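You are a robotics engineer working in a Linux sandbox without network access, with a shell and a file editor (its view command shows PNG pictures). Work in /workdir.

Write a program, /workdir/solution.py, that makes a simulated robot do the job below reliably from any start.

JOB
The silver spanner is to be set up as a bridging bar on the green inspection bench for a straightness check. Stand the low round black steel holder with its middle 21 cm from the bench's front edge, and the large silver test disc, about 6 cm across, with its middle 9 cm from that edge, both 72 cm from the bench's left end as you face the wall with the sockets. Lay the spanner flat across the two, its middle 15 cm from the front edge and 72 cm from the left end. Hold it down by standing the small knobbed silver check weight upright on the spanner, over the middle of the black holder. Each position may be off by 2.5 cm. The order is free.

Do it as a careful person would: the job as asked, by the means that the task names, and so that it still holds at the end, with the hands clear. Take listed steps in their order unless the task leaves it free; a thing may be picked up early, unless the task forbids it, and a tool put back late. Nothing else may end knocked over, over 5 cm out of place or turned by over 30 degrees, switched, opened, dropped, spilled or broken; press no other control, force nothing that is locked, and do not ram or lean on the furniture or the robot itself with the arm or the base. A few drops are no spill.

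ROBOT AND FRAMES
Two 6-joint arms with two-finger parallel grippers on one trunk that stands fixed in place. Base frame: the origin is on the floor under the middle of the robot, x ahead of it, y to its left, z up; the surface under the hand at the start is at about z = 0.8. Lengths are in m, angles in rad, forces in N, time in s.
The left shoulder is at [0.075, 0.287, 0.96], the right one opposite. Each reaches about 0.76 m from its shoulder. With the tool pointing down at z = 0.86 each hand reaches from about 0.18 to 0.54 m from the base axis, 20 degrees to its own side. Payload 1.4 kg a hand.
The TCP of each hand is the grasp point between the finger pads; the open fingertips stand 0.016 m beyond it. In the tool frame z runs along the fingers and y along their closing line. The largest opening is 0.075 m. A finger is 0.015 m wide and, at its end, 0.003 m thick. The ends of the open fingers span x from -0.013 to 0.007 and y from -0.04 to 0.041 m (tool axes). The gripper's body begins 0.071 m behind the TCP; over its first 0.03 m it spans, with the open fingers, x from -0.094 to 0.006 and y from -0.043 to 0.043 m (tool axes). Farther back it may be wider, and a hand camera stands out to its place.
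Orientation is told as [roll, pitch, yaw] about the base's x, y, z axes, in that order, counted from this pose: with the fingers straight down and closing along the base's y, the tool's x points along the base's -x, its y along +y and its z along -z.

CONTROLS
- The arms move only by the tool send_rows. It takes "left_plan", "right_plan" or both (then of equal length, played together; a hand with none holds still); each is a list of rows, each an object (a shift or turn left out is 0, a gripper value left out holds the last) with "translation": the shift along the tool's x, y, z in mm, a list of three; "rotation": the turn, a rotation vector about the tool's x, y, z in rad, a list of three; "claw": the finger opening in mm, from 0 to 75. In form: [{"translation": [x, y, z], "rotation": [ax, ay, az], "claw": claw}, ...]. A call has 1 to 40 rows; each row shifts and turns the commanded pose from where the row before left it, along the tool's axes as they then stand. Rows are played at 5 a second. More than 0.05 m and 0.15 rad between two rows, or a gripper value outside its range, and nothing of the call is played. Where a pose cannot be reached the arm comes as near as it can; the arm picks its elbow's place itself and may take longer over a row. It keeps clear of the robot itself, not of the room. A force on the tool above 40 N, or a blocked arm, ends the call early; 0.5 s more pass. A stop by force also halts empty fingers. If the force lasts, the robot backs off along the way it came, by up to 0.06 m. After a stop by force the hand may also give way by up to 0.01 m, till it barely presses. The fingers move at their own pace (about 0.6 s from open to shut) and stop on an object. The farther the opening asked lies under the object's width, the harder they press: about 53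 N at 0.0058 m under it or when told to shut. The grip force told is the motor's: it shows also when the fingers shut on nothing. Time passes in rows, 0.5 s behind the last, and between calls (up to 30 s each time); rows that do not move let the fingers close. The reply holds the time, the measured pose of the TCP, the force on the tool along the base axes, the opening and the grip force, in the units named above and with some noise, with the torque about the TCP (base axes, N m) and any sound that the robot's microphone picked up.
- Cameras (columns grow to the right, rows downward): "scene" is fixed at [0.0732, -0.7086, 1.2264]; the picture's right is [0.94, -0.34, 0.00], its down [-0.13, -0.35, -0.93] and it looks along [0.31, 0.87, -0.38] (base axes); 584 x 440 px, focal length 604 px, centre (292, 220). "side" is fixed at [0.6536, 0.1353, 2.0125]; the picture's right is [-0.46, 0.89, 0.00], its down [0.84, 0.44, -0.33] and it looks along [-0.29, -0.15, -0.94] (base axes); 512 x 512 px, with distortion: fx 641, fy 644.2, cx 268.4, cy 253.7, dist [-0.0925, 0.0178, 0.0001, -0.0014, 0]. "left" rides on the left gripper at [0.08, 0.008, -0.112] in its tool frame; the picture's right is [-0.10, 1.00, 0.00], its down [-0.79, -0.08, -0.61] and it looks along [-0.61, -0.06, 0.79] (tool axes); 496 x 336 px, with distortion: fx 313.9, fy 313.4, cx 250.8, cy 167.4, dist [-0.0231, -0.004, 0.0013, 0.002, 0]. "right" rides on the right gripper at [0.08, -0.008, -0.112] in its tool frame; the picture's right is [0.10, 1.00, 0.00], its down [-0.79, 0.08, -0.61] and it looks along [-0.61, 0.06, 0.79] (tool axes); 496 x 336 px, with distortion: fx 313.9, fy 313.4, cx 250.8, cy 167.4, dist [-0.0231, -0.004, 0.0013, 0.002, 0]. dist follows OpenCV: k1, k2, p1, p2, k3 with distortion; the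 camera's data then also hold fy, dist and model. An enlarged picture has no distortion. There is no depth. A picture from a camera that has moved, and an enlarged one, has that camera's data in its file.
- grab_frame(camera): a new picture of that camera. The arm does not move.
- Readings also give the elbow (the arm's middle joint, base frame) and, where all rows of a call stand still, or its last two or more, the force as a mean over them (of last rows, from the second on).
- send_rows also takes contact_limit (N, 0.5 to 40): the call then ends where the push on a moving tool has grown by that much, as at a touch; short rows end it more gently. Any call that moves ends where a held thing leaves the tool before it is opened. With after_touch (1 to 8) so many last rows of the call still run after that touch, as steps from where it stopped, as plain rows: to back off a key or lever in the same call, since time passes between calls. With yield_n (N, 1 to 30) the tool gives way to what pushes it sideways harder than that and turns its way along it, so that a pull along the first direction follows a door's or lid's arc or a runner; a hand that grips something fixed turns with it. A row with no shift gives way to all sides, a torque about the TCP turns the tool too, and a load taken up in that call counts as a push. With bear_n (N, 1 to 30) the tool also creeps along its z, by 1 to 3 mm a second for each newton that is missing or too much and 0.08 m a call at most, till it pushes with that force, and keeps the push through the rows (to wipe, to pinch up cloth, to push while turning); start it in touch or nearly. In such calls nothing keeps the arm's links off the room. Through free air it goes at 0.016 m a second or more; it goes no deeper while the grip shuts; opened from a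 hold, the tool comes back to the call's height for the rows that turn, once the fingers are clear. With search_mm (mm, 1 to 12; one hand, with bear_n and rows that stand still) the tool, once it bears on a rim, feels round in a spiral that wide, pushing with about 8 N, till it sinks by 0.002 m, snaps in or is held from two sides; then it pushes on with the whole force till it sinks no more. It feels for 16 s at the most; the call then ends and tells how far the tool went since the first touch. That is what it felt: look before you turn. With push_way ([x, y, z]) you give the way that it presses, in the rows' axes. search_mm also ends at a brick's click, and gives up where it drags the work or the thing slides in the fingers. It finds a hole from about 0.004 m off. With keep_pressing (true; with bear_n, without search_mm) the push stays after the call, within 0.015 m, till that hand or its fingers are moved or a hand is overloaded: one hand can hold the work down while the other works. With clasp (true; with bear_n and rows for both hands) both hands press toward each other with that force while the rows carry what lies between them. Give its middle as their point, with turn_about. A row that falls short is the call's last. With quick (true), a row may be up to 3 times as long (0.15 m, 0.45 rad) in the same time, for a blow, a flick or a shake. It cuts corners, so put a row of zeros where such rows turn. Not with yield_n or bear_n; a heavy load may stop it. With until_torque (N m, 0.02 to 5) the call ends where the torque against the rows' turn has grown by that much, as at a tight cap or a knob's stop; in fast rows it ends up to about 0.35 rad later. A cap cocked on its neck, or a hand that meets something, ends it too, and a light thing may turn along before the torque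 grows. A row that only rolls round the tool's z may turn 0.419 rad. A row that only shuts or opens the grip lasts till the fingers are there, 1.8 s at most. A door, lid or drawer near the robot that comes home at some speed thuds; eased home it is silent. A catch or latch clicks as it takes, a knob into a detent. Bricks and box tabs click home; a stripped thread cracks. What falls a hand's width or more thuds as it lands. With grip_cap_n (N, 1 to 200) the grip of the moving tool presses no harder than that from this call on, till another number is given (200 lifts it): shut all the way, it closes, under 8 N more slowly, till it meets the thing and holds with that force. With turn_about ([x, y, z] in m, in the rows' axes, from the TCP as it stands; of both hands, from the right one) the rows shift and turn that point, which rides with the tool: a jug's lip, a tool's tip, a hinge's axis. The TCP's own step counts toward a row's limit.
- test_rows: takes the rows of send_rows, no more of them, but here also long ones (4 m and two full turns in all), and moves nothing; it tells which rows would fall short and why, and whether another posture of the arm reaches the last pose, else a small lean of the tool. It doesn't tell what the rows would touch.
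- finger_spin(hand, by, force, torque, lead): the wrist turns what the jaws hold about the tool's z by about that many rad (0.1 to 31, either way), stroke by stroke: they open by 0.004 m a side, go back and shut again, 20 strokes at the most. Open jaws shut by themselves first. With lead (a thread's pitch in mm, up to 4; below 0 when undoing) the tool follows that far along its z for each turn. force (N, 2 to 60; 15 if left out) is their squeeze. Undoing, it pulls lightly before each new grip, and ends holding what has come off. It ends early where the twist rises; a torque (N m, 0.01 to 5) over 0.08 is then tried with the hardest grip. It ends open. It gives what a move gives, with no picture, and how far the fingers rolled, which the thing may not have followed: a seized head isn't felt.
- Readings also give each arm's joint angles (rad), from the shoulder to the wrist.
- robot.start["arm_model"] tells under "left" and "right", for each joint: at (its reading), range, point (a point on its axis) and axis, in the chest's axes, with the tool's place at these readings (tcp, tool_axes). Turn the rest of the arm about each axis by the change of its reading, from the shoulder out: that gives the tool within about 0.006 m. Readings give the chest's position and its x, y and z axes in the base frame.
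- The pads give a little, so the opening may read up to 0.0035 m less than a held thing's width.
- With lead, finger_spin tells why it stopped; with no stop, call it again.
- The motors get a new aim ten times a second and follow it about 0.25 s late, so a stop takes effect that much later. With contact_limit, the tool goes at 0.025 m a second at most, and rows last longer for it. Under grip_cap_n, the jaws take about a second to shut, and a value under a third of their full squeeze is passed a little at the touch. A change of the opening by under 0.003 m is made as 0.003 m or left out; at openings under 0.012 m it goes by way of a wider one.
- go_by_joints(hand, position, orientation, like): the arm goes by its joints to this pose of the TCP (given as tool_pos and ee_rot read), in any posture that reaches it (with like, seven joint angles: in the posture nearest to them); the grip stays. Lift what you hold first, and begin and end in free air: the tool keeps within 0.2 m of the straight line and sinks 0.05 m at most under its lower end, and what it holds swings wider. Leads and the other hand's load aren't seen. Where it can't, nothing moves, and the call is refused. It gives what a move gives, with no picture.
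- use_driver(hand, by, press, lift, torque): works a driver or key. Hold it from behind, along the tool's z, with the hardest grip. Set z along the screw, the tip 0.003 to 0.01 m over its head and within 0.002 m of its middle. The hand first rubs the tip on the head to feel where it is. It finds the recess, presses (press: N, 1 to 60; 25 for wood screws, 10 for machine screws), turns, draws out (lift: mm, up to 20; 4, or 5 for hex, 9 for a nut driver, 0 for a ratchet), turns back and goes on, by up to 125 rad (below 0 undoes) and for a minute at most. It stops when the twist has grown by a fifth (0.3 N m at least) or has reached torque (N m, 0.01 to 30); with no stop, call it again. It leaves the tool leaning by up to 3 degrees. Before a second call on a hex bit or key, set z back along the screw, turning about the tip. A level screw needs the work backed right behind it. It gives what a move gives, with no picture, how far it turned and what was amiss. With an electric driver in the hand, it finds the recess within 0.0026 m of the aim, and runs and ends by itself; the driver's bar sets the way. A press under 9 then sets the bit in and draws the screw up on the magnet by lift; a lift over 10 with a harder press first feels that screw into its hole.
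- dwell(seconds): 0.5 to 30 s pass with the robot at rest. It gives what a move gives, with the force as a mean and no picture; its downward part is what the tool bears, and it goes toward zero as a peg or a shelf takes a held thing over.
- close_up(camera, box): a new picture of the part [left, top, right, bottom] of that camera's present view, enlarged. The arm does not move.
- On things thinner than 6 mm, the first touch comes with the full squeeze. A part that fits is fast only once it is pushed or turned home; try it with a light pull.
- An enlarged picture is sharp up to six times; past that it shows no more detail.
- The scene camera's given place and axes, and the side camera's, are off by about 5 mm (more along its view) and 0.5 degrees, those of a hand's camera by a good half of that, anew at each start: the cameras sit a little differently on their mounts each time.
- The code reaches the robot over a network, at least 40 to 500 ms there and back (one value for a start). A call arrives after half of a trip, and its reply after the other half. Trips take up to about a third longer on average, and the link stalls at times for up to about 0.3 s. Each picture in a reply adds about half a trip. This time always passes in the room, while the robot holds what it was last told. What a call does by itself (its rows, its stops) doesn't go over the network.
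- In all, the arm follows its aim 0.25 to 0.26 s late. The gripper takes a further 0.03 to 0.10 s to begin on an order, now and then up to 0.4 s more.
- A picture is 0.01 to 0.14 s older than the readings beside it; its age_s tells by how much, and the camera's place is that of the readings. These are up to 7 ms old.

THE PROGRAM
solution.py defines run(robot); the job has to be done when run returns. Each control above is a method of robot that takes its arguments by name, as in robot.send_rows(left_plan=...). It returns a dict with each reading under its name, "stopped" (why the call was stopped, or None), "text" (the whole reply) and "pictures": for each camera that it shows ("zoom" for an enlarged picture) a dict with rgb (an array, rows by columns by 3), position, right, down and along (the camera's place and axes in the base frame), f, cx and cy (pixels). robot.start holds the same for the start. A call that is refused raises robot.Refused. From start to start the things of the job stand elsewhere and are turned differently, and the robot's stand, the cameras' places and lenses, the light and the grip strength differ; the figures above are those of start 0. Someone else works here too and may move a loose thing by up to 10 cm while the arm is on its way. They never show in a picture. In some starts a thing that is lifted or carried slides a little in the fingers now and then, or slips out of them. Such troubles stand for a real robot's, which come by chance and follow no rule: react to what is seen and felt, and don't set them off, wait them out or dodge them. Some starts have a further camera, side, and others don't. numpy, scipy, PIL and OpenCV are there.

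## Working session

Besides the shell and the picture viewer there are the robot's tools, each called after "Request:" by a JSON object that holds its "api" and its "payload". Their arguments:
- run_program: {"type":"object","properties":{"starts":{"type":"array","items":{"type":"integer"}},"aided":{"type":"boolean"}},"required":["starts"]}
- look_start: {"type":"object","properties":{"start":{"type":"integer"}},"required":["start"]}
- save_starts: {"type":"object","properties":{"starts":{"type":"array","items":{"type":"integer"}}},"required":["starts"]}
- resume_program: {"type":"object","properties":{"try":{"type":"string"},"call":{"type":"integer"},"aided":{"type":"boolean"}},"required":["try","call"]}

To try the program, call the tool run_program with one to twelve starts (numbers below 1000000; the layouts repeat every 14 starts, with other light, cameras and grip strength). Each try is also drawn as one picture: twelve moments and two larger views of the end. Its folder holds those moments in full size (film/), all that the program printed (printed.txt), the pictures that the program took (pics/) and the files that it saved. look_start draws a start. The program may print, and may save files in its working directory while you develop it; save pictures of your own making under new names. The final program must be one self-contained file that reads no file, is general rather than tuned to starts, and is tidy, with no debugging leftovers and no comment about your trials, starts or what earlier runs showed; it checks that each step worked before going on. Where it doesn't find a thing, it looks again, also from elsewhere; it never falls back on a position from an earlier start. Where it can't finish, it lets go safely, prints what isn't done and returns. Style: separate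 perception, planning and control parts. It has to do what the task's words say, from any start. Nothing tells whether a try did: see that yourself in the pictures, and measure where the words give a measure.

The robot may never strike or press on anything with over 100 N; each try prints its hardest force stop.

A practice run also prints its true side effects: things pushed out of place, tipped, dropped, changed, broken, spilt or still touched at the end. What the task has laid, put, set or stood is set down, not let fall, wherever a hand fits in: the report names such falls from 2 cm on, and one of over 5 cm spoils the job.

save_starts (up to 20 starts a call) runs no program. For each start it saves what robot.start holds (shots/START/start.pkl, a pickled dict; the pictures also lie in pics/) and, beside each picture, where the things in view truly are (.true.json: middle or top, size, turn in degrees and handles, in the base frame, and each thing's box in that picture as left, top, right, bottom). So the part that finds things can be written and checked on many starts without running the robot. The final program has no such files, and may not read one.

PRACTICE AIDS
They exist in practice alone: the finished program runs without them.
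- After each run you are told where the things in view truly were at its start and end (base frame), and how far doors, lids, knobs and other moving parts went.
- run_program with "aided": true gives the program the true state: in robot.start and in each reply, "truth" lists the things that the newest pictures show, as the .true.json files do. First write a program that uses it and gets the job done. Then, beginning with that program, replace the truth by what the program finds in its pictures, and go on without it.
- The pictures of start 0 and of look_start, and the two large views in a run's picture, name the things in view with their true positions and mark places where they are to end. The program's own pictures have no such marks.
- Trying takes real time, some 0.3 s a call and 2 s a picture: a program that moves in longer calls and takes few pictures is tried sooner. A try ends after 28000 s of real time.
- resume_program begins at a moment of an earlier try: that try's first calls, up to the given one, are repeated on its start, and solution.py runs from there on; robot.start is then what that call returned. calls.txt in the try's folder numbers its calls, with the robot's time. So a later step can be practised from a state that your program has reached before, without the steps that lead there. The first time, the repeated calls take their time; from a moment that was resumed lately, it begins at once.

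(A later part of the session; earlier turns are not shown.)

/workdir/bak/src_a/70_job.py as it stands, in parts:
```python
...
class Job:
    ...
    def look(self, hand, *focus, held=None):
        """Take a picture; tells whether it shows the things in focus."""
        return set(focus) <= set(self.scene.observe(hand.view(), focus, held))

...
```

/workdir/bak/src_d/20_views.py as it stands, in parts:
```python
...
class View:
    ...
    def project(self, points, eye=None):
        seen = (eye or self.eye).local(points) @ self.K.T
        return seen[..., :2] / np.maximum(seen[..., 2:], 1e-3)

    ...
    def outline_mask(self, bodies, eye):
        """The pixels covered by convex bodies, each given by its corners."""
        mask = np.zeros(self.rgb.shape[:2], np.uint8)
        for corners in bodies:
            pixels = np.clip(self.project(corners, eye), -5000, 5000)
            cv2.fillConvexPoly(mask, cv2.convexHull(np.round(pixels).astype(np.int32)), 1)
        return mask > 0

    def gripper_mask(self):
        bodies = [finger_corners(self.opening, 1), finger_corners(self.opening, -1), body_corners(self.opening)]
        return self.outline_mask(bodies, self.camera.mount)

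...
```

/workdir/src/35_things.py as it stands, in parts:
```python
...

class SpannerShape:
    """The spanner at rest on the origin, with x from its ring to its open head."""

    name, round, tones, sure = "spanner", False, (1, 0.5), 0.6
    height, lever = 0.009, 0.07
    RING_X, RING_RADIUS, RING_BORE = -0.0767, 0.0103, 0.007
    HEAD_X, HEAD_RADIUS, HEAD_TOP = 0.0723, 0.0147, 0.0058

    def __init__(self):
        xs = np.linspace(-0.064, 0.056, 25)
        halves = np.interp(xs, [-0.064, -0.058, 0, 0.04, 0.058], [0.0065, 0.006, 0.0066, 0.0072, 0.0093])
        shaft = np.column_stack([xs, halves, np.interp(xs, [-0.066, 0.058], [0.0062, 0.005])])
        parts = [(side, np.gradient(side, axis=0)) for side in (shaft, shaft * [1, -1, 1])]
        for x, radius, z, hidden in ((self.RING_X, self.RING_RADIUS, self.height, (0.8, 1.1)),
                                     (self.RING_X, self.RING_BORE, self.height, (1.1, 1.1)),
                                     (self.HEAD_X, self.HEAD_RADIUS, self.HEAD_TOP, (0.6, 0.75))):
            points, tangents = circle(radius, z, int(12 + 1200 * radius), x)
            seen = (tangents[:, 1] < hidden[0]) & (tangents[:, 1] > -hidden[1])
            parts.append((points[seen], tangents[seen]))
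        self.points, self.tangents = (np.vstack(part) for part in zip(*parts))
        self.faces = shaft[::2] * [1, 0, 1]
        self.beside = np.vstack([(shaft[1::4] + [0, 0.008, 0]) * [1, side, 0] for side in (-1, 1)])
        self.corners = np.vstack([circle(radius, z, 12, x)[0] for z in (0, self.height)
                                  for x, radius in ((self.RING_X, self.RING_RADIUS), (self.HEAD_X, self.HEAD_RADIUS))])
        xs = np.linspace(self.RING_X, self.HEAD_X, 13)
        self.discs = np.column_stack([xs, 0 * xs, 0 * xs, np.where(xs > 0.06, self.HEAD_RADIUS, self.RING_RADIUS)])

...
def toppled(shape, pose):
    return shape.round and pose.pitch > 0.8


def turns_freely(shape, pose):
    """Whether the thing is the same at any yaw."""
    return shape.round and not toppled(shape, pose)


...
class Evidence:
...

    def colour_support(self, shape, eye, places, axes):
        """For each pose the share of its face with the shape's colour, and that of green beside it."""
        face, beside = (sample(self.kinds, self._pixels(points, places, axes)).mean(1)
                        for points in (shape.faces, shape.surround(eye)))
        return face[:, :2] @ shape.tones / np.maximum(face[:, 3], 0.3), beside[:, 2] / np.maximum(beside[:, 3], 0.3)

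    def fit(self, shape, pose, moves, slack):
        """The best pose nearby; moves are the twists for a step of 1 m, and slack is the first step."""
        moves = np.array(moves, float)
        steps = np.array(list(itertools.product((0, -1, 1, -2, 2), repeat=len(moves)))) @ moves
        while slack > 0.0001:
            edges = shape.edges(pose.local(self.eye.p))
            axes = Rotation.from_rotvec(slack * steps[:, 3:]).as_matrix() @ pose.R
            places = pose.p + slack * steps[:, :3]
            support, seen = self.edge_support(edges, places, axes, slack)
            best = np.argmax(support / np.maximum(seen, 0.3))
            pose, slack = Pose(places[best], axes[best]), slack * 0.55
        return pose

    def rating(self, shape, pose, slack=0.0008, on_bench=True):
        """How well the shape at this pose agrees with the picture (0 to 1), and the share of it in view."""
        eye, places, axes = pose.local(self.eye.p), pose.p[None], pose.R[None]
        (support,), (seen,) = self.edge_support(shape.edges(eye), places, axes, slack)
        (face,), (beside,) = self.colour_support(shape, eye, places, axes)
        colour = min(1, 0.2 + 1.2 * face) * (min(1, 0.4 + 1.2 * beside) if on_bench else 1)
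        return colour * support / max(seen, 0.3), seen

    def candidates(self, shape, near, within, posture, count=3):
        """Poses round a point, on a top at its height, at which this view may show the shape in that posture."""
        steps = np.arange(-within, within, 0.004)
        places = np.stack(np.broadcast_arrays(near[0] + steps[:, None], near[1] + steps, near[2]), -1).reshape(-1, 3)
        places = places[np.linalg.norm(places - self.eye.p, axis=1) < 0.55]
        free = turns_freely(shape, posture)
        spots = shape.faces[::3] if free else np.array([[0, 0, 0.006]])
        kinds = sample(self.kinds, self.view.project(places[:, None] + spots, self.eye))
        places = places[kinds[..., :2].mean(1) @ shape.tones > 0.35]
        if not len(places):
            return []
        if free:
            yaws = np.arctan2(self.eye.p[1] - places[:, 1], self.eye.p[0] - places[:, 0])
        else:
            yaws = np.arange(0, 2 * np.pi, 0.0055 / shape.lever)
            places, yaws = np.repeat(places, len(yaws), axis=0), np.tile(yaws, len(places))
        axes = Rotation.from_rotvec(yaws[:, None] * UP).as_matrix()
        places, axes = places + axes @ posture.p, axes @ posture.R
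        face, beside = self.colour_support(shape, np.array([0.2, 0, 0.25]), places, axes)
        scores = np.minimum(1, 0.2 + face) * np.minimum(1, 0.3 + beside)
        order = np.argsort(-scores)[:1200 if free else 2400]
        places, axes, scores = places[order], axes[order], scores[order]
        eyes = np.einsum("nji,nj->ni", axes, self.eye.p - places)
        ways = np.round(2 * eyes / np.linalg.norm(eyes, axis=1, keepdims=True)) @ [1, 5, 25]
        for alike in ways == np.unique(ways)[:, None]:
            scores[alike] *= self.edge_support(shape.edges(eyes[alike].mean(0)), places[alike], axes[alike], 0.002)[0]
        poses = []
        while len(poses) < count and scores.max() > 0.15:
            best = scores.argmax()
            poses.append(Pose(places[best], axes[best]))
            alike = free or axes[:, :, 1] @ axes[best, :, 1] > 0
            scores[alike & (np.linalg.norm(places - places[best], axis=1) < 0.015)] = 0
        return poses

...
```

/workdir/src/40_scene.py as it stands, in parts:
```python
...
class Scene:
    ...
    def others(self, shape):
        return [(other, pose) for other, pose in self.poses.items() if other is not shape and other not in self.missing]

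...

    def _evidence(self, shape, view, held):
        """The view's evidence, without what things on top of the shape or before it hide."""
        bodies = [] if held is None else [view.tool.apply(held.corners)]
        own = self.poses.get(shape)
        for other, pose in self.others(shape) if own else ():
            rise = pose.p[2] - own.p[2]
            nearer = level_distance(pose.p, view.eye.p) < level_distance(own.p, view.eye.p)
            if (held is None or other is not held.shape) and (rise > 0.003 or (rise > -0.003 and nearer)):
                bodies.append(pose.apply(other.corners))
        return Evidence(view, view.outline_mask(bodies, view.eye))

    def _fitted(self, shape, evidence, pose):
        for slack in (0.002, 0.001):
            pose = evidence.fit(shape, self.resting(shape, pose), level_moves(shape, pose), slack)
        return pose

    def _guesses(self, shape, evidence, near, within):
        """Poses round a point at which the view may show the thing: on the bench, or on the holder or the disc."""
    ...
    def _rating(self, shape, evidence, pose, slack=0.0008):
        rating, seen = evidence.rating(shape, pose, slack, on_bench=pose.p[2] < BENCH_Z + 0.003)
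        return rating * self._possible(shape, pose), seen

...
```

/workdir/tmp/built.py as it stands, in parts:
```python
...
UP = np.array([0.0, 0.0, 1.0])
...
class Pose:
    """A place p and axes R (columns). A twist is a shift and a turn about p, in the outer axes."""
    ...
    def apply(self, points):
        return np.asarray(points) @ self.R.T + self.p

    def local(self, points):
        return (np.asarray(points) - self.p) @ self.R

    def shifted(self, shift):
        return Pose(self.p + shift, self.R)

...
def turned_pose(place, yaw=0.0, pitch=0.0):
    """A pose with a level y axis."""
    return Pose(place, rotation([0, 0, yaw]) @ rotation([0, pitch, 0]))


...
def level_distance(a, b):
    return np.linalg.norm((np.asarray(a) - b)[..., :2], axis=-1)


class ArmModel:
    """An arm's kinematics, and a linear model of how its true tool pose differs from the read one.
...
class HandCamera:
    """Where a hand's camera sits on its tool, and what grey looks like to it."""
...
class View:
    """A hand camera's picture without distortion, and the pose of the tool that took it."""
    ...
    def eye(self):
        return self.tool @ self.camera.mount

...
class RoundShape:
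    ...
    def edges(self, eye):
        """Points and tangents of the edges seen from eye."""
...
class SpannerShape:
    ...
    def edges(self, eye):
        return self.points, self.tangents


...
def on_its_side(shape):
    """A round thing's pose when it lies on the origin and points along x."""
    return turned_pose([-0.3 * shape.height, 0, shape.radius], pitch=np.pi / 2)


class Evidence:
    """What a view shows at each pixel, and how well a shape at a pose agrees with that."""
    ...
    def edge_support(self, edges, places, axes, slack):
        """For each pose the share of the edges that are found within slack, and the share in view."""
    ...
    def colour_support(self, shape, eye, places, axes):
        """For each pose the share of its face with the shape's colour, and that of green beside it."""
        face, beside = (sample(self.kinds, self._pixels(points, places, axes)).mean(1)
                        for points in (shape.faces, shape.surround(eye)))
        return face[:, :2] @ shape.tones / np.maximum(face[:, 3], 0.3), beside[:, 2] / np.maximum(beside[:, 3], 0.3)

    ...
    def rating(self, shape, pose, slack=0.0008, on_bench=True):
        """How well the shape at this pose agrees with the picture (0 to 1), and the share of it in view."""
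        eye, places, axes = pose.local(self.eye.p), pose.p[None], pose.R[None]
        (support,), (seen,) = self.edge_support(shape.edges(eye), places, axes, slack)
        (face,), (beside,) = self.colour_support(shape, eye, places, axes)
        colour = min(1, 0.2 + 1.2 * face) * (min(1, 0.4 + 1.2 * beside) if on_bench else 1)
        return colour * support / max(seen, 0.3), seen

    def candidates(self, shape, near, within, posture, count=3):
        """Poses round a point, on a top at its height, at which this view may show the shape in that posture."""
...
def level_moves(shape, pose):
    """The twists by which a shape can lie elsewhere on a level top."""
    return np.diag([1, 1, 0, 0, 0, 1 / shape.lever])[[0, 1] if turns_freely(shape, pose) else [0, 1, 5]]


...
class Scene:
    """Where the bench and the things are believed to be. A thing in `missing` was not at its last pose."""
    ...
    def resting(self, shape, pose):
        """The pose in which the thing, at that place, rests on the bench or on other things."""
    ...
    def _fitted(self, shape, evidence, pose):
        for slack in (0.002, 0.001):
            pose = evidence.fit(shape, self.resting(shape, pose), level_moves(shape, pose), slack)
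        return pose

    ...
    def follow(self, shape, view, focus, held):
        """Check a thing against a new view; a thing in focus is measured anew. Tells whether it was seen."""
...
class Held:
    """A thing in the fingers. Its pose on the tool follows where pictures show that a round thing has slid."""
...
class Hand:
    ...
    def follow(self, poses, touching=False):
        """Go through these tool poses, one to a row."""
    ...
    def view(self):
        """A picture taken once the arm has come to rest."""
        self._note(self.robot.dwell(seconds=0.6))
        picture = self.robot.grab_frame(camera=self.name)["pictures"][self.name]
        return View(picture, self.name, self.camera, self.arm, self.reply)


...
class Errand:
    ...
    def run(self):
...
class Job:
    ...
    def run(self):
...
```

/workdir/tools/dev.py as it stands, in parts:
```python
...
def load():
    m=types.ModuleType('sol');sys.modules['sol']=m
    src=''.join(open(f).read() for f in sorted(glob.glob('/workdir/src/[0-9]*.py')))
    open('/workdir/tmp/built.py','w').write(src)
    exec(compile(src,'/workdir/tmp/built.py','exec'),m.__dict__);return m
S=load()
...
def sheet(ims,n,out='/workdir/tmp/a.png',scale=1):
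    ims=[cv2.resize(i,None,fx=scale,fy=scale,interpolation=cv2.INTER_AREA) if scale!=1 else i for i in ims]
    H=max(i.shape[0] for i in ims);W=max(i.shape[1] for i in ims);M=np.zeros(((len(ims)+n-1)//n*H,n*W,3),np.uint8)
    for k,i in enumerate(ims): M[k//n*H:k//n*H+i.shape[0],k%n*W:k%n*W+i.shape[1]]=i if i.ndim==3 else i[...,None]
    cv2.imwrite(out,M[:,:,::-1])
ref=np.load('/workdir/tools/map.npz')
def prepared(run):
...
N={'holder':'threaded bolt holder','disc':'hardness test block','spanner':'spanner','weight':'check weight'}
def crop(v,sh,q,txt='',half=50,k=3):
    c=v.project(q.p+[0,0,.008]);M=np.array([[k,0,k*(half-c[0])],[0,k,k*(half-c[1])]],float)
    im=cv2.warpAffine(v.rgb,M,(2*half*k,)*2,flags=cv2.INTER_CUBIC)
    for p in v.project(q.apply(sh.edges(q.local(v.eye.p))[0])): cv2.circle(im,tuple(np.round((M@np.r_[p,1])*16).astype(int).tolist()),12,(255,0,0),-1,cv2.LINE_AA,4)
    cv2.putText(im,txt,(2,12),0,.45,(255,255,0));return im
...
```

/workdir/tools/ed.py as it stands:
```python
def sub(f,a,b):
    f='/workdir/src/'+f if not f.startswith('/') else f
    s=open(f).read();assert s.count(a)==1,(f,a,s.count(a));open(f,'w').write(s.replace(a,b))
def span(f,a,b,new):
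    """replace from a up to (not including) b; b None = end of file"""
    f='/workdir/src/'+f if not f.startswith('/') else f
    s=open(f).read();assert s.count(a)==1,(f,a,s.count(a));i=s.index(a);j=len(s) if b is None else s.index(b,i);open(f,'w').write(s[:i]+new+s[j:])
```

View /workdir/tmp/a.png

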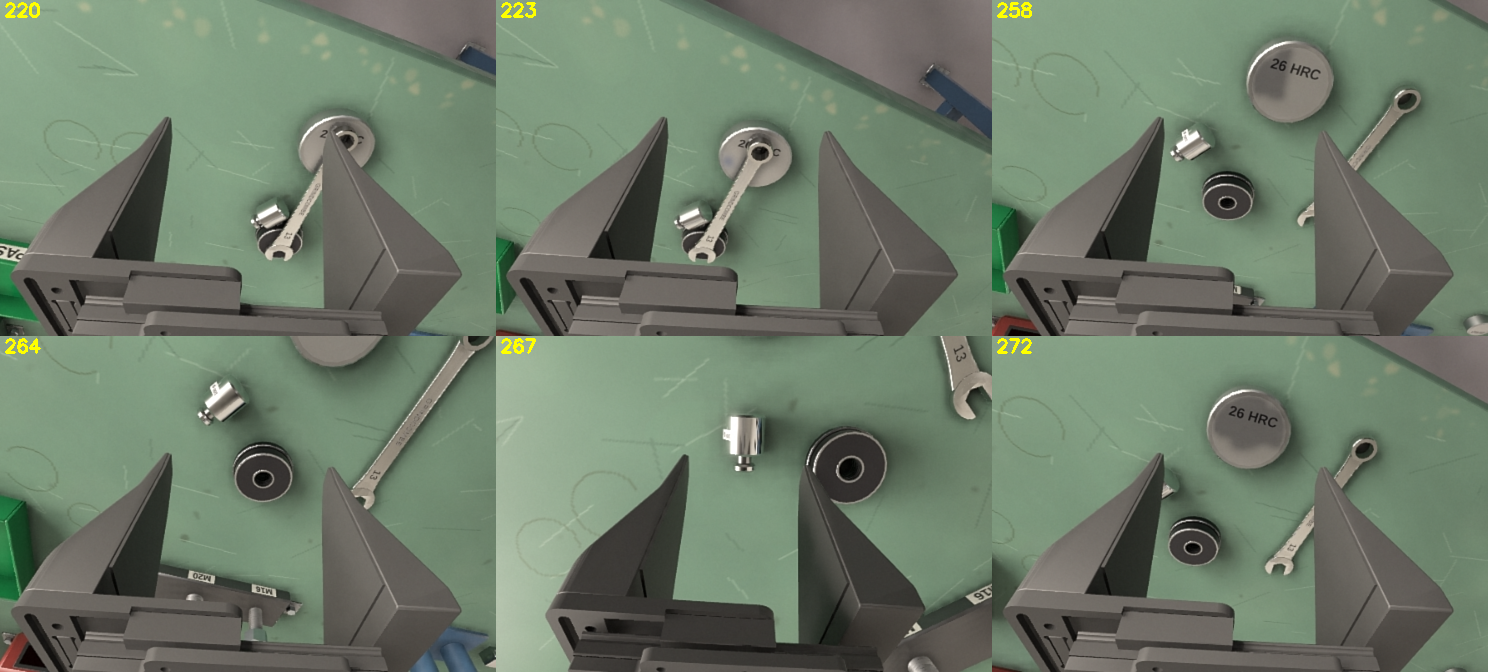

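```bash
cd /workdir && cat > tools/replay.py <<'E'
"""Recorded pictures with the recorded beliefs, for testing perception offline."""
import sys;sys.path.insert(0,'/workdir/tools')
from dev import *
SH={s.name:s for s in S.SHAPES};MID={'holder':.009,'disc':.0075,'spanner':.0045,'weight':.0175}
class Dummy:
    def __getattr__(s,n): return lambda *a,**k:None
def frames(run,which=None):
    d=pickle.load(open(glob.glob('/workdir/runs/'+run+'*')[0]+'/calls.pkl','rb'));L=d['log'];st=last=d['start']
    arms={h:S.ArmModel(st,h) for h in S.HANDS}
    for i,e in enumerate(L,1):
        r=e['reply']
        if 't' in r: last=r
        if e['call']!='grab_frame' or 'poses' not in e['before'] or i==len(L) or (which and i not in which): continue
        h=e['kw']['camera'];B,A=e['before'],L[i]['before'];cam=S.HandCamera(st,h);cam.mount=S.Pose(*B['cams'][h][0]);cam.grey=B['cams'][h][1]
        v=S.View(r['pictures'][h],h,cam,arms[h],last);v.read=S.Pose(*A['tools'][h])
        sc=S.Scene.__new__(S.Scene);sc.map=sc.relief=Dummy();sc.corner=S.Pose(*B['corner'])
        sc.poses={SH[k]:S.Pose(*p) for k,p in B['poses'].items()};sc.missing={SH[k] for k in B['missing']}
        er=B.get('errand');held=S.Held(SH[er[0]],S.Pose(*er[2])) if er and er[2] is not None else None
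        v.i,v.where,v.after,v.notes=i,e['where'],{SH[k]:S.Pose(*p) for k,p in A['poses'].items()},L[i]['notes']
        v.truth={SH[k]:t for k,n in N.items() for t in r.get('truth',[]) if t['name']==n}
        yield v,sc,held
def err(v,sh,q): return (q.apply([0,0,MID[sh.name]])-v.truth[sh]['centre'])*1000
E
cat > tmp/t30.py <<'E'
import sys;sys.path.insert(0,'/workdir/tools')
from replay import *
W=S.WEIGHT;ims=[]
for run,idx in(('016_start15',(193,197,203,232,236,240)),('016_start16',(220,223,258,261,264,267)),('016_start18',(197,203,206,209,215,218))):
    for v,sc,held in frames(run,idx):
        if W not in v.truth: continue
        c=np.array(v.truth[W]['centre']);ev=S.Evidence(v);best=(-1,)
        for yaw in np.arange(0,6.28,.2):
            q=S.turned_pose([0,0,0],yaw)@S.on_its_side(W);q=q.shifted(c-q.apply([0,0,.0175]));q=sc._fitted(W,ev,q)
            r=ev.rating(W,q)
            if r[0]>best[0] and np.linalg.norm(err(v,W,q))<3.5: best=(r[0],q,r[1])
        if best[0]<0: print(v.i,'none');continue
        q=best[1];eye=q.local(ev.eye.p);sup=ev.edge_support(W.edges(eye),q.p[None],q.R[None],.0008);col=ev.colour_support(W,eye,q.p[None],q.R[None])
        ims.append(crop(v,W,q,'%d r%.2f e%.2f f%.2f b%.2f'%(v.i,best[0],sup[0][0],col[0][0],col[1][0]),half=30,k=4))
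sheet(ims,6)
E
python3 tmp/t30.py
```

```text
(no output)
```

View /workdir/tmp/a.png

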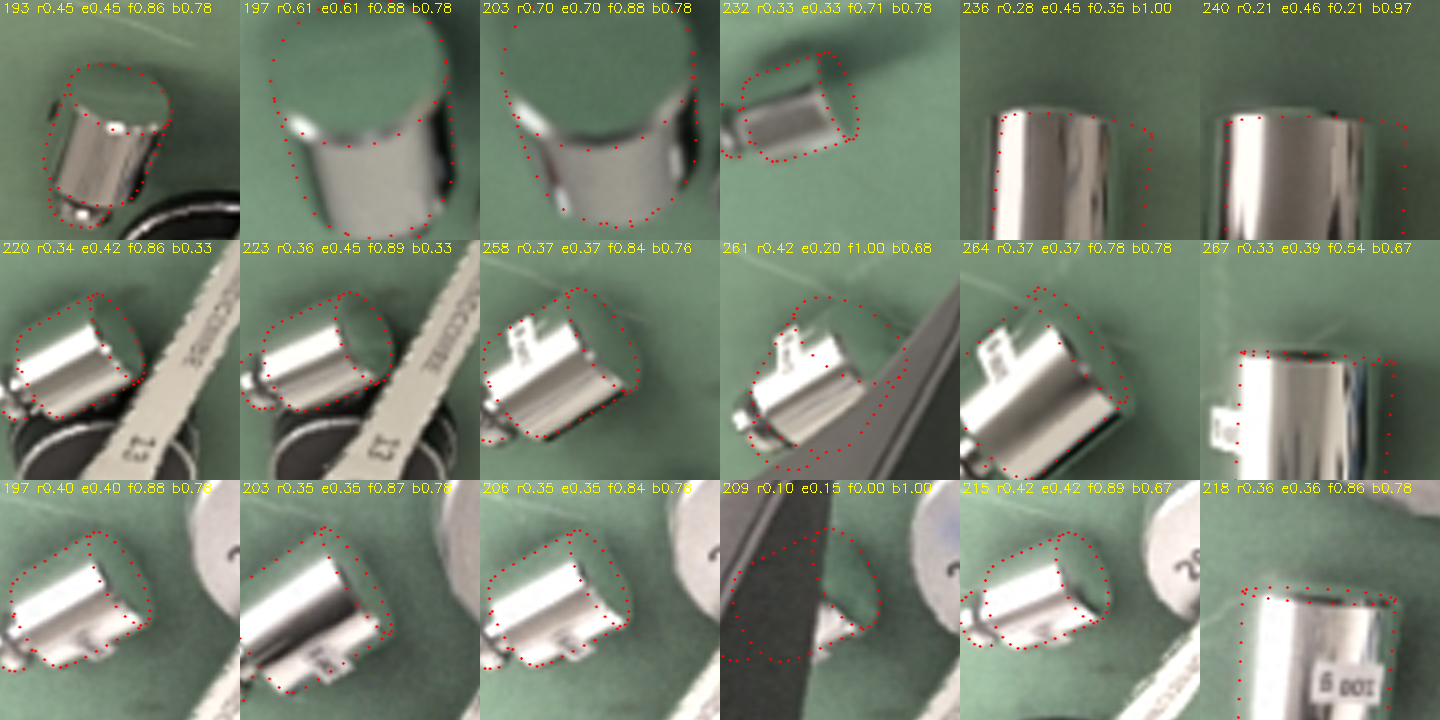

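```bash
cd /workdir && cp -r src bak/src_e && PYTHONPATH=tools python3 - <<'E'
from ed import *
sub('35_things.py','''class SpannerShape:
''','''class LyingLook:
    """How a polished round thing looks on its side, with its -x up.

    Its flanks mirror the bench, so that only a band along its top stands out.
    """

    tones = (1, 0.6)

    def __init__(self, shape):
        self.shape = shape
        self.zs = np.arange(0.002, shape.height, 0.003)
        self.radii = np.interp(self.zs, *shape.profile.T[::-1])
        self.faces = np.column_stack([-self.radii, 0 * self.zs, self.zs])

    def surround(self, eye):
        """Spots that are not in the band: beyond the foot, and beside the narrow parts."""
        radius, narrow = self.shape.radius, self.zs[self.radii < 0.7 * self.shape.radius]
        return np.array([[0, side * 1.2 * radius, z] for side in (-1, 1) for z in (-0.008, *narrow[1:])])

    def edges(self, eye):
        angles = np.arctan2(eye[1], -eye[0]) / 2 + np.linspace(-1, 1, 7) * np.pi / 4
        normals = np.column_stack([-np.cos(angles), np.sin(angles), 0 * angles])
        parts = [(r * normals + z * UP, np.cross(UP, normals)) for r, z in self.shape.rims]
        parts += [(r * normals[[0, -1]] + z * UP, [UP, UP]) for r, z in zip(self.radii, self.zs)]
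        return tuple(np.vstack(part) for part in zip(*parts))


class SpannerShape:
''')
sub('35_things.py','''def turns_freely(shape, pose):''','''def look_of(shape, pose):
    return LyingLook(shape) if toppled(shape, pose) else shape


def turns_freely(shape, pose):''')
sub('35_things.py','edges = shape.edges(pose.local(self.eye.p))','edges = look_of(shape, pose).edges(pose.local(self.eye.p))')
sub('35_things.py','''        eye, places, axes = pose.local(self.eye.p), pose.p[None], pose.R[None]
        (support,), (seen,) = self.edge_support(shape.edges(eye), places, axes, slack)
        (face,), (beside,) = self.colour_support(shape, eye, places, axes)''','''        look, eye, places, axes = look_of(shape, pose), pose.local(self.eye.p), pose.p[None], pose.R[None]
        (support,), (seen,) = self.edge_support(look.edges(eye), places, axes, slack)
        (face,), (beside,) = self.colour_support(look, eye, places, axes)''')
sub('35_things.py','''    def colour_support(self, shape, eye, places, axes):
        """For each pose the share of its face with the shape's colour, and that of green beside it."""''','''    def colour_support(self, look, eye, places, axes):
        """For each pose the share of its face with the right colour, and that of green beside it."""''')
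sub('35_things.py','for points in (shape.faces, shape.surround(eye)))','for points in (look.faces, look.surround(eye)))')
sub('35_things.py','return face[:, :2] @ shape.tones /','return face[:, :2] @ look.tones /')
sub('35_things.py','''        free = turns_freely(shape, posture)
        spots = shape.faces[::3] if free else np.array([[0, 0, 0.006]])''','''        look, free = look_of(shape, posture), turns_freely(shape, posture)
        spots = look.faces[::3] if free else posture.apply(look.faces)[:, 2].max() * UP[None]''')
sub('35_things.py','places = places[kinds[..., :2].mean(1) @ shape.tones > 0.35]','places = places[kinds[..., :2].mean(1) @ look.tones > 0.35]')
sub('35_things.py','self.colour_support(shape, np.array([0.2, 0, 0.25]), places, axes)','self.colour_support(look, np.array([0.2, 0, 0.25]), places, axes)')
sub('35_things.py','self.edge_support(shape.edges(eyes[alike].mean(0))','self.edge_support(look.edges(eyes[alike].mean(0))')
sub('35_things.py','''        self.points, self.tangents = (np.vstack(part) for part in zip(*parts))
''','''        self.points, tangents = (np.vstack(part) for part in zip(*parts))
        self.tangents = tangents / np.linalg.norm(tangents, axis=1, keepdims=True)
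''')
sub('20_views.py','''    def gripper_mask(self):''','''    def line_mask(self, points, tangents):
        """The pixels along edges, given by points some millimetres apart and their tangents."""
        mask = np.zeros(self.rgb.shape[:2], np.uint8)
        strokes = np.clip(self.project(points[:, None] + tangents[:, None] * [[-0.003], [0.003]]), -5000, 5000)
        width = int(2 + 0.5 / np.linalg.norm(points.mean(0) - self.eye.p))
        return cv2.polylines(mask, np.round(strokes).astype(np.int32), False, 1, width) > 0

    def gripper_mask(self):''')
span('40_scene.py','    def _evidence(self','    def _fitted(self','''    def _evidence(self, shape, view, held):
        """The view's evidence, without the other things' edges and what those on top of the shape or before it hide."""
        hidden = view.outline_mask([] if held is None else [held.corners], view.camera.mount)
        own, eye = self.poses.get(shape), view.eye
        for other, pose in self.others(shape):
            if held and other is held.shape:
                continue
            points, tangents = look_of(other, pose).edges(pose.local(eye.p))
            hidden |= view.line_mask(pose.apply(points), tangents @ pose.R.T)
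            rise = pose.p[2] - own.p[2] if own else -1
            if rise > 0.003 or (rise > -0.003 and level_distance(pose.p, eye.p) < level_distance(own.p, eye.p)):
                hidden |= view.outline_mask([pose.apply(other.corners)], eye)
        return Evidence(view, hidden)

''')
E
cat tools/ed.py; sed -i 's/sh.edges(q.local/S.look_of(sh,q).edges(q.local/; s/c=v.project(q.p+\[0,0,.008\])/c=v.project(q.apply([0,0,sh.height\/2]))/' tools/dev.py
cat > tmp/t30.py <<'E'
import sys;sys.path.insert(0,'/workdir/tools')
from replay import *
W=S.WEIGHT;ims=[]
for run,idx in(('016_start15',(193,197,203,232,236,240)),('016_start16',(220,223,258,261,264,267)),('016_start18',(197,203,206,209,215,218))):
    for v,sc,held in frames(run,idx):
        if W not in v.truth: continue
        c=np.array(v.truth[W]['centre']);ev=sc._evidence(W,v,None);R=[]
        for g in sc._guesses(W,ev,sc.poses[W].p,.13):
            q=sc._fitted(W,ev,g);r=sc._rating(W,ev,q);R.append((r[0]*(r[1]>.6),r[1],q,np.linalg.norm(err(v,W,q))))
        R.sort(key=lambda r:-r[0]);print(run[4:],v.i,*['%s%.0f/%.1f(%.0f)'%('L' if S.toppled(W,r[2]) else 'U',100*r[0],r[1],r[3]) for r in R[:5]])
        ims.append(crop(v,W,R[0][2],'%d r%.2f'%(v.i,R[0][0]),half=40,k=3))
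sheet(ims,6)
E
python3 tmp/t30.py
```

```text
def sub(f,a,b):
    f='/workdir/src/'+f if not f.startswith('/') else f
    s=open(f).read();assert s.count(a)==1,(f,a,s.count(a));open(f,'w').write(s.replace(a,b))
def span(f,a,b,new):
    """replace from a up to (not including) b; b None = end of file"""
    f='/workdir/src/'+f if not f.startswith('/') else f
    s=open(f).read();assert s.count(a)==1,(f,a,s.count(a));i=s.index(a);j=len(s) if b is None else s.index(b,i);open(f,'w').write(s[:i]+new+s[j:])
start15 193 L53/1.0(1) L40/1.0(13) L32/0.8(2) U22/0.9(12)
start15 197 L59/1.0(1) L50/1.0(13) L33/0.8(7) U19/1.0(7) U0/0.4(27)
start15 203 L63/1.0(2) L48/1.0(11) U18/1.0(9) L10/1.0(141) L8/0.7(56)
start15 232 L43/1.0(1) L33/1.0(9) L27/1.0(3) L22/0.6(160) U19/1.0(9)
start15 236 L54/1.0(0) L35/1.0(2) L31/1.0(5) U24/1.0(9) U16/1.0(14)
start15 240 L61/1.0(0) L40/1.0(2) U37/1.0(9) L23/1.0(4) L0/0.3(85)
start16 220 L31/1.0(14) L28/0.9(20) U25/0.6(11) U0/0.5(126) L0/0.5(5)
start16 223 L51/0.7(1) L27/0.7(15) U23/0.9(22) U0/0.5(7) L0/0.6(7)
start16 258 L26/1.0(9) L26/0.8(101) U26/0.9(97) U24/0.9(97) U22/0.8(119)
start16 261 U38/0.8(126) U38/0.8(126) L31/0.9(123) U24/0.8(103) U0/0.5(12)
start16 264 L52/0.6(139) L47/1.0(1) L24/1.0(8) U24/1.0(14) U8/0.8(77)
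start16 267 L43/1.0(1) L31/1.0(2) L25/1.0(7) U25/0.8(69) L24/0.9(60)
start18 197 L41/1.0(0) L28/1.0(3) L27/1.0(10) U24/1.0(9) L17/0.7(82)
start18 203 L45/1.0(7) L30/1.0(3) U22/1.0(15) L21/1.0(9) U0/0.4(54)
start18 206 L33/1.0(9) L28/1.0(16) U27/1.0(10) L25/1.0(14) L17/0.6(79)
start18 209Traceback (most recent call last):
  File "/workdir/tmp/t30.py", line 11, in <module>
    ims.append(crop(v,W,R[0][2],'%d r%.2f'%(v.i,R[0][0]),half=40,k=3))
                        ~^^^
IndexError: list index out of range
```

View /workdir/tmp/a.png

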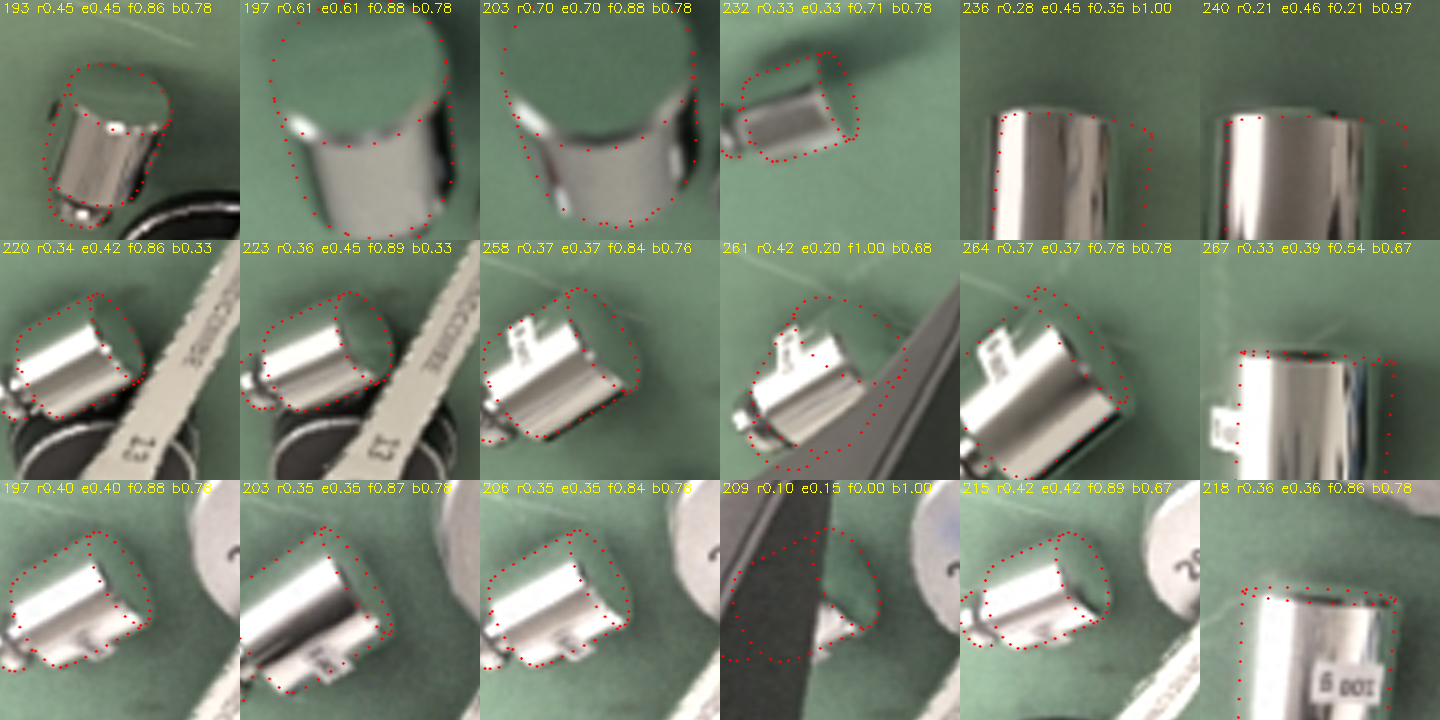

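```bash
cd /workdir && cat > tmp/t31.py <<'E'
import sys;sys.path.insert(0,'/workdir/tools')
from replay import *
W=S.WEIGHT;ims=[];rs=[]
for run,idx in(('016_start15',(193,197,203,232,236,240)),('016_start16',(220,223,258,261,264,267)),('016_start18',(197,203,206,215,218,222))):
    for v,sc,held in frames(run,idx):
        c=np.array(v.truth[W]['centre']);ev=sc._evidence(W,v,None);best=(-1,)
        for yaw in np.arange(0,6.28,.2):
            q=S.turned_pose([0,0,0],yaw)@S.on_its_side(W);q=q.shifted(c-q.apply([0,0,.0175]));q=sc._fitted(W,ev,q)
            r=ev.rating(W,q)
            if r[0]>best[0] and np.linalg.norm(err(v,W,q))<2.5: best=(r[0],q,r[1])
        if best[0]<0: print(v.i,'none');continue
        q=best[1];lk=S.look_of(W,q);eye=q.local(ev.eye.p);sup=ev.edge_support(lk.edges(eye),q.p[None],q.R[None],.0008);col=ev.colour_support(lk,eye,q.p[None],q.R[None])
        rs.append(best[0]);ims.append(crop(v,W,q,'%d r%.2f s%.1f f%.2f b%.2f'%(v.i,best[0],best[2],col[0][0],col[1][0]),half=40,k=3))
sheet(ims,6);print(np.round(np.array(rs)*100),np.mean(rs))
E
python3 tmp/t31.py
```

```text
220 none
203 none
[53. 60. 63. 43. 54. 61. 51. 41. 38. 47. 43. 41. 40. 40. 45. 46.] 0.47882987946253996
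```

View /workdir/tmp/a.png

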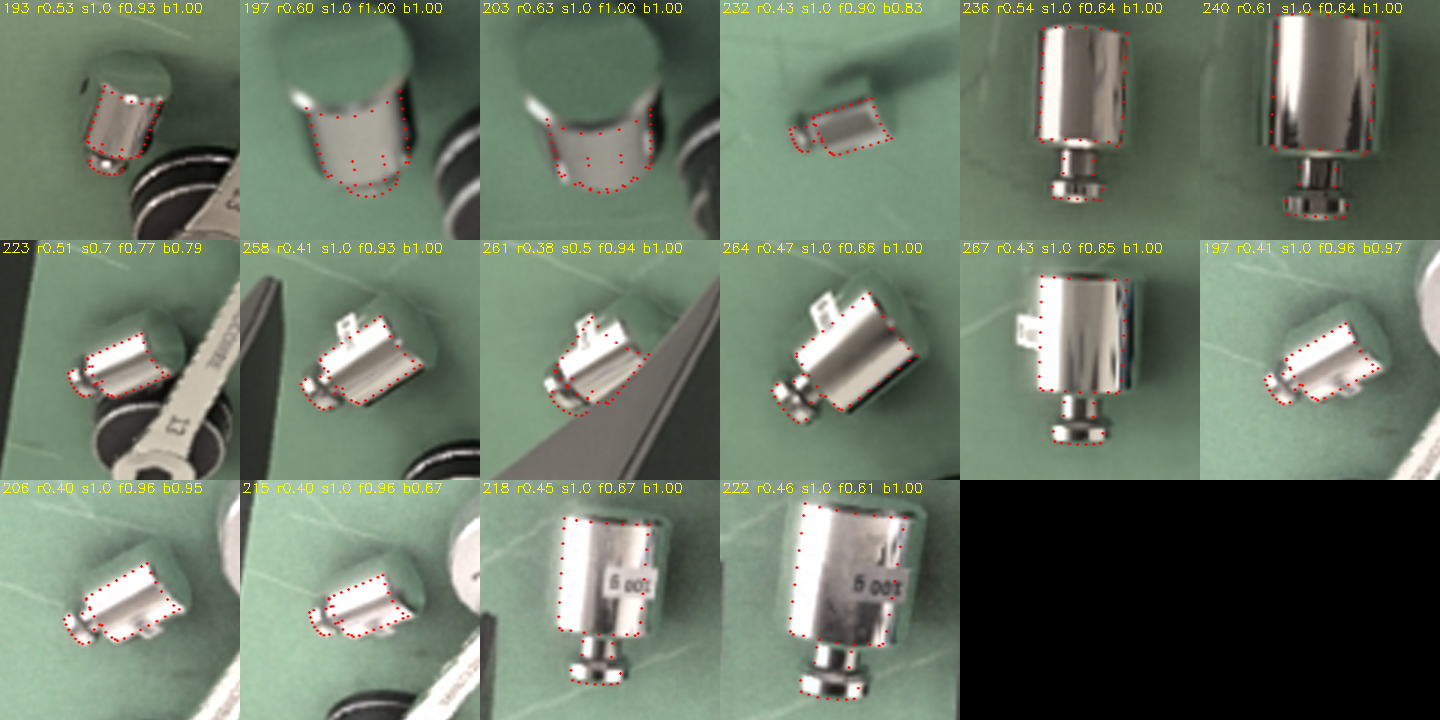

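```bash
cd /workdir && cat > tmp/t32.py <<'E'
import sys;sys.path.insert(0,'/workdir/tools')
from replay import *
W=S.WEIGHT;F=[]
for run,idx in(('016_start15',(193,197,203,232,236,240)),('016_start16',(220,223,258,264,267)),('016_start18',(197,203,206,215,218,222))):
    for v,sc,held in frames(run,idx): F.append((v,sc,sc._evidence(W,v,None)))
def fit(sc,ev,g,sl):
    for s in sl: g=ev.fit(W,sc.resting(W,g),S.level_moves(W,g),s)
    return g
def test(name,count,sls):
    out=[];ph=[];t=time.time()
    for v,sc,ev in F:
        R=[(0,99),(0,0)]
        for g in ev.candidates(W,[*sc.poses[W].p[:2],.8],.13,S.on_its_side(W),count):
          for sl in sls:
            q=fit(sc,ev,g,sl);r=sc._rating(W,ev,q);R.append((r[0]*(r[1]>.6),np.linalg.norm(err(v,W,q))))
        out.append(max(r[0] for r in R if r[1]<3));ph.append(max(r[0] for r in R if r[1]>=3))
    print(name,count,sls,'%.1fs'%(time.time()-t));print('  true',(np.array(out)*100).astype(int));print('  else',(np.array(ph)*100).astype(int))
test('',3,[(.002,.001)]);test('',6,[(.002,.001)]);test('',3,[(.001,.001)]);test('',6,[(.001,.001)]);test('',6,[(.0013,.001)])
def surround(self,eye):
    r=self.shape.radius
    return np.array([[-.4*r,s*(1.1*rr+.004),z] for s in(-1,1) for rr,z in zip(self.radii[::2],self.zs[::2])]+[[-.5*r,y,-.007] for y in(-.006,.006)]+[[0,0,self.shape.height+.008]])
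S.LyingLook.surround=surround
test('sur',3,[(.002,.001)]);test('sur',3,[(.001,.001)]);test('sur',6,[(.001,.001)])
E
python3 tmp/t32.py
```

```text
 3 [(0.002, 0.001)] 1.1s
  true [52 59 62 43 53 60  0 50  0 46 43 40  0  0 40 45 46]
  else [39 50 48 32 30 23 30 27 26 51 25 26 44 32 30  8  0]
 6 [(0.002, 0.001)] 1.3s
  true [52 59 62 43 53 60  0 50  0 46 43 40  0  0 40 45 46]
  else [39 50 48 35 30 23 30 27 27 51 33 26 44 32 30 23 28]
 3 [(0.001, 0.001)] 0.8s
  true [52 59 62 43 53 60  0  0  0 46 30 40  0  0 40 32 45]
  else [39 50 48 32 30 20 31 27 39 24 41 26 44 28 30 38 31]
 6 [(0.001, 0.001)] 1.1s
  true [52 59 62 43 53 60  0  0  0 46 30 40  0  0 40 32 45]
  else [39 50 48 35 30 22 31 27 39 47 41 26 44 28 30 38 31]
 6 [(0.0013, 0.001)] 1.2s
  true [52 59 62 43 53 60  0  0  0 47 30 40  0  0 40 45 46]
  else [39 50 48 35 30 22 31 27 39 47 42 26 44 28 30 28 31]
sur 3 [(0.002, 0.001)] 0.9s
  true [52 59 62 43 53 60  0  0  0 46 43 40  0 39 40 45 46]
  else [39 50 48 32 30 23 30 27 26 52 25 26 44 27 30  8  0]
sur 3 [(0.001, 0.001)] 0.9s
  true [52 59 62 43 53 60  0  0  0 46 30 40  0 40 40 32 45]
  else [39 50 48 32 30 20 31 27 39 24 41 26 44 27 30 38 31]
sur 6 [(0.001, 0.001)] 1.2s
  true [52 59 62 43 53 60  0  0  0 46 30 40  0 40 40 32 45]
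  else [39 50 48 35 30 22 31 27 39 36 41 26 44 27 30 38 31]
```

```bash
cd /workdir && cat > tmp/t33.py <<'E'
import sys;sys.path.insert(0,'/workdir/tools')
from replay import *
import collections
low=collections.defaultdict(list);ph=collections.defaultdict(list)
for run in sorted(glob.glob('/workdir/runs/'+sys.argv[1])):
    name=run.split('/')[-1]
    for v,sc,held in frames(name):
        if not any(n[0]=='p' for n in v.notes): continue
        for sh in S.SHAPES:
            n=[x for x in v.notes if x[0]=='f' and x[1]==sh.name]
            if len(n)<2 or sh not in v.truth: continue
            focus=len(n)>2;sc.missing.discard(sh);rec=[];orig=sc._rating
            def noting(shape,ev,pose,*a): 
                r=orig(shape,ev,pose,*a);rec.append((pose,*r));return r
            sc._rating=noting;seen=sc.follow(sh,v,focus,held);del sc._rating
            q=sc.poses[sh];d=np.linalg.norm(q.p-v.after[sh].p)*1000
            if d>2.5 or not seen: print(name,v.i,v.where[-4:-2],sh.name,'focus' if focus else '','seen' if seen else 'MISSING' if sh in sc.missing else 'unseen','d%.0f'%d,'err',err(v,sh,q),'was',err(v,sh,v.after[sh]),'r',['%.2f/%.1f'%r[1:] for r in rec[:2]],'old %.2f/%.1f'%n[1][3:5])
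            if len(rec)>1 and np.linalg.norm(rec[1][0].p-v.after[sh].p)<.004: low[sh.name].append((rec[1][1],n[1][3],rec[1][2],n[1][4]))
            ph[sh.name]+=[(r[1],name,v.i,'L' if S.toppled(sh,r[0]) else '') for r in rec[2:] if r[2]>.6 and np.linalg.norm(err(v,sh,r[0]))>15]
np.set_printoptions(precision=2)
for k,a in low.items(): a=np.array(a);print(k,len(a),'mean new/old/seen new/old',a.mean(0),'min',a.min(0),'phantoms',[('%.2f'%p[0],*p[1:]) for p in sorted(ph[k])[::-1][:5]])
E
time python3 tmp/t33.py '01[1-46]_*' 2>&1 | grep -v "016_start16 [2-4][0-9][0-9]" | cut -c1-260
```

```text
011_start0 63 ['move', 'run'] disc  MISSING d0 err [76.2 12.3  0.5] was [76.2 12.3  0.5] r ['-0.01/1.0', '0.01/1.0'] old 0.01/1.0
011_start0 116 ['move', 'inspect'] holder  unseen d1 err [-0.8  3.5  0. ] was [-0.   2.5  0. ] r ['0.74/0.5'] old 0.77/0.5
011_start2 104 ['move', 'run'] disc focus MISSING d0 err [67.9 30.3  0.5] was [67.9 30.3  0.5] r ['0.02/1.0', '0.02/1.0'] old 0.02/1.0
011_start2 152 ['move', 'inspect'] holder  unseen d1 err [-1.   2.2  0. ] was [-1.3  1.1  0. ] r [] old 0.41/0.5
011_start6 125 ['move', 'run'] spanner  unseen d0 err [ 5.2 -3.5  1.4] was [ 5.2 -3.5  1.4] r ['0.71/0.7'] old 0.70/0.8
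012_start3 145 ['move', 'inspect'] holder  unseen d1 err [ 5.7 -0.7  0. ] was [ 6.3 -1.2  0. ] r ['0.63/0.5'] old 0.75/0.5
012_start7 127 ['move', 'inspect'] holder  unseen d1 err [ 0.6 -1.7  0. ] was [ 1.2 -1.8  0. ] r [] old 0.37/0.5
012_start7 130 ['move', 'run'] spanner  unseen d0 err [ 0.6 -0.7  1.4] was [ 0.6 -0.7  1.4] r ['0.65/0.6'] old 0.68/0.7
012_start7 152 ['move', 'inspect'] holder  unseen d2 err [ 1.2 -1.8  0. ] was [1.6 0.6 0. ] r ['0.61/0.5'] old 0.64/0.5
012_start8 123 ['move', 'inspect'] holder  unseen d2 err [0.1 0.7 0. ] was [ 1.  -0.7  0. ] r [] old 0.44/0.5
012_start8 126 ['move', 'run'] spanner  unseen d0 err [0.  0.3 1.4] was [0.  0.3 1.4] r ['0.69/0.5'] old 0.75/0.7
012_start8 149 ['move', 'inspect'] holder  unseen d2 err [ 1.  -0.7  0. ] was [1.4 1.3 0. ] r ['0.64/0.5'] old 0.73/0.5
012_start8 149 ['move', 'inspect'] spanner focus seen d3 err [ 0.6 -0.6  1.4] was [-2.1 -1.   1.4] r ['0.61/0.8', '0.74/0.8'] old 0.69/0.9
012_start9 124 ['move', 'run'] holder focus MISSING d0 err [137.1 -33.3   0. ] was [137.1 -33.3   0. ] r ['0.05/1.0', '0.08/1.0'] old 0.08/1.0
012_start9 153 ['move', 'inspect'] holder  unseen d2 err [-1.3  1.9  0. ] was [0.3 0.9 0. ] r ['0.54/0.5'] old 0.71/0.5
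013_start10 122 ['move', 'inspect'] holder  unseen d3 err [-0.2  1.1  0. ] was [ 1.7 -1.4  0. ] r ['0.48/0.5'] old 0.43/0.5
013_start11 141 ['move', 'inspect'] holder  unseen d3 err [-1.4  1.2  0. ] was [1.5 1.  0. ] r [] old 0.44/0.5
013_start12 132 ['move', 'inspect'] holder  unseen d1 err [ 0.7 -1.4  0. ] was [ 1.5 -2.2  0. ] r [] old 0.40/0.5
013_start13 117 ['move', 'inspect'] holder  unseen d1 err [-0.2  0.9  0. ] was [-0.3 -0.4  0. ] r [] old 0.66/0.5
014_start14 69 ['move', 'run'] disc focus MISSING d0 err [53.6 70.2  0.5] was [53.6 70.2  0.5] r ['0.00/1.0', '0.00/1.0'] old 0.00/1.0
014_start14 129 ['move', 'inspect'] holder  unseen d1 err [-1.7  1.2  0. ] was [-0.9  0.5  0. ] r ['0.62/0.5'] old 0.53/0.5
014_start17 151 ['move', 'inspect'] holder  unseen d1 err [ 3.8 -2.8  0. ] was [ 3.2 -2.6  0. ] r [] old 0.61/0.5
014_start17 194 ['move', 'inspect'] holder  unseen d4 err [ 3.2 -2.6  0. ] was [ 6.7 -0.4  0. ] r ['0.45/0.5'] old 0.47/0.5
014_start17 194 ['move', 'inspect'] disc focus seen d3 err [ 7.5 -1.2  0.5] was [ 4.8 -2.3  0.5] r ['0.54/0.9', '0.53/0.8'] old 0.55/0.9
014_start19 138 ['move', 'inspect'] spanner focus seen d3 err [ 2.8 -1.2  1.4] was [ 0.2 -1.5  1.4] r ['0.66/0.8', '0.75/0.8'] old 0.68/1.0
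014_start19 193 ['move', 'inspect'] spanner focus seen d3 err [ 3.  -1.4  1.4] was [ 0.5 -1.5  1.4] r ['0.66/0.8', '0.71/0.8'] old 0.64/0.9
016_start15 88 ['move', 'inspect'] holder focus seen d4 err [-0.9 -0.4  0. ] was [-2.2  3.3  0. ] r ['0.62/1.0', '0.64/1.0'] old 0.64/1.0
016_start15 166 ['move', 'inspect'] holder  unseen d3 err [-2.2  3.3  0. ] was [-0.9  0.2  0. ] r ['0.36/0.5'] old 0.44/0.5
016_start16 58 ['move', 'run'] holder focus MISSING d0 err [72.2 26.5  0. ] was [72.2 26.5  0. ] r ['0.00/1.0', '0.01/1.0'] old 0.02/1.0
016_start16 195 ['move', 'inspect'] holder  unseen d2 err [-1.1  0.8  0. ] was [1.1 1.1 0. ] r [] old 0.54/0.5
016_start18 170 ['move', 'inspect'] holder  unseen d1 err [0.2 1.8 0. ] was [1.6 1.6 0. ] r ['0.73/0.5'] old 0.63/0.5
016_start18 191 ['_bad_carry', 'carry'] spanner  unseen d0 err [-1.1  0.9  1.4] was [-1.1  0.9  1.4] r ['0.78/0.6'] old 0.79/0.8
016_start18 197 ['move', 'inspect'] weight focus MISSING d0 err [-22.4  -3.8   5.5] was [-22.4  -3.8   5.5] r ['0.11/1.0', '0.16/1.0'] old 0.16/1.0
016_start18 203 ['move', 'inspect'] weight focus seen d16 err [-6.9 -2.3  0. ] was [-22.4  -3.8   5.5] r ['-0.03/1.0', '0.16/1.0'] old 0.16/1.0
016_start18 206 ['work', 'search'] spanner  unseen d0 err [-1.1  0.9  1.4] was [-1.1  0.9  1.4] r ['0.73/0.6'] old 0.80/0.8
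016_start18 292 ['move', 'inspect'] holder  unseen d2 err [1.6 1.6 0. ] was [0.1 2.4 0. ] r ['0.51/0.5'] old 0.54/0.5
holder 145 mean new/old/seen new/old [0.75 0.76 0.88 0.85] min [0.08 0.08 0.44 0.45] phantoms [('0.51', '013_start11', 50, ''), ('0.46', '012_start9', 101, ''), ('0.44', '016_start18', 59, ''), ('0.43', '011_start0', 39, ''), ('0.42', '012_start9', 40, '')]
disc 191 mean new/old/seen new/old [0.73 0.73 0.92 0.93] min [0.02 0.02 0.67 0.67] phantoms [('0.48', '012_start9', 70, ''), ('0.48', '014_start19', 69, ''), ('0.47', '012_start9', 70, ''), ('0.40', '014_start14', 78, ''), ('0.40', '012_start9', 83, '')]
weight 135 mean new/old/seen new/old [0.56 0.56 0.9  0.99] min [ 0.01 -0.    0.38  0.78] phantoms [('0.55', '016_start16', 280, 'L'), ('0.50', '016_start16', 462, 'L'), ('0.47', '016_start16', 405, 'L'), ('0.47', '016_start16', 459, 'L'), ('0.46', '011_start6'
spanner 122 mean new/old/seen new/old [0.82 0.8  0.73 0.79] min [0.59 0.59 0.42 0.5 ] phantoms [('0.61', '011_start2', 134, ''), ('0.61', '011_start6', 104, ''), ('0.59', '016_start16', 167, ''), ('0.56', '012_start9', 133, ''), ('0.55', '016_start18', 144, ''
real	1m20.025s
user	1m19.861s
sys	0m2.707s
```

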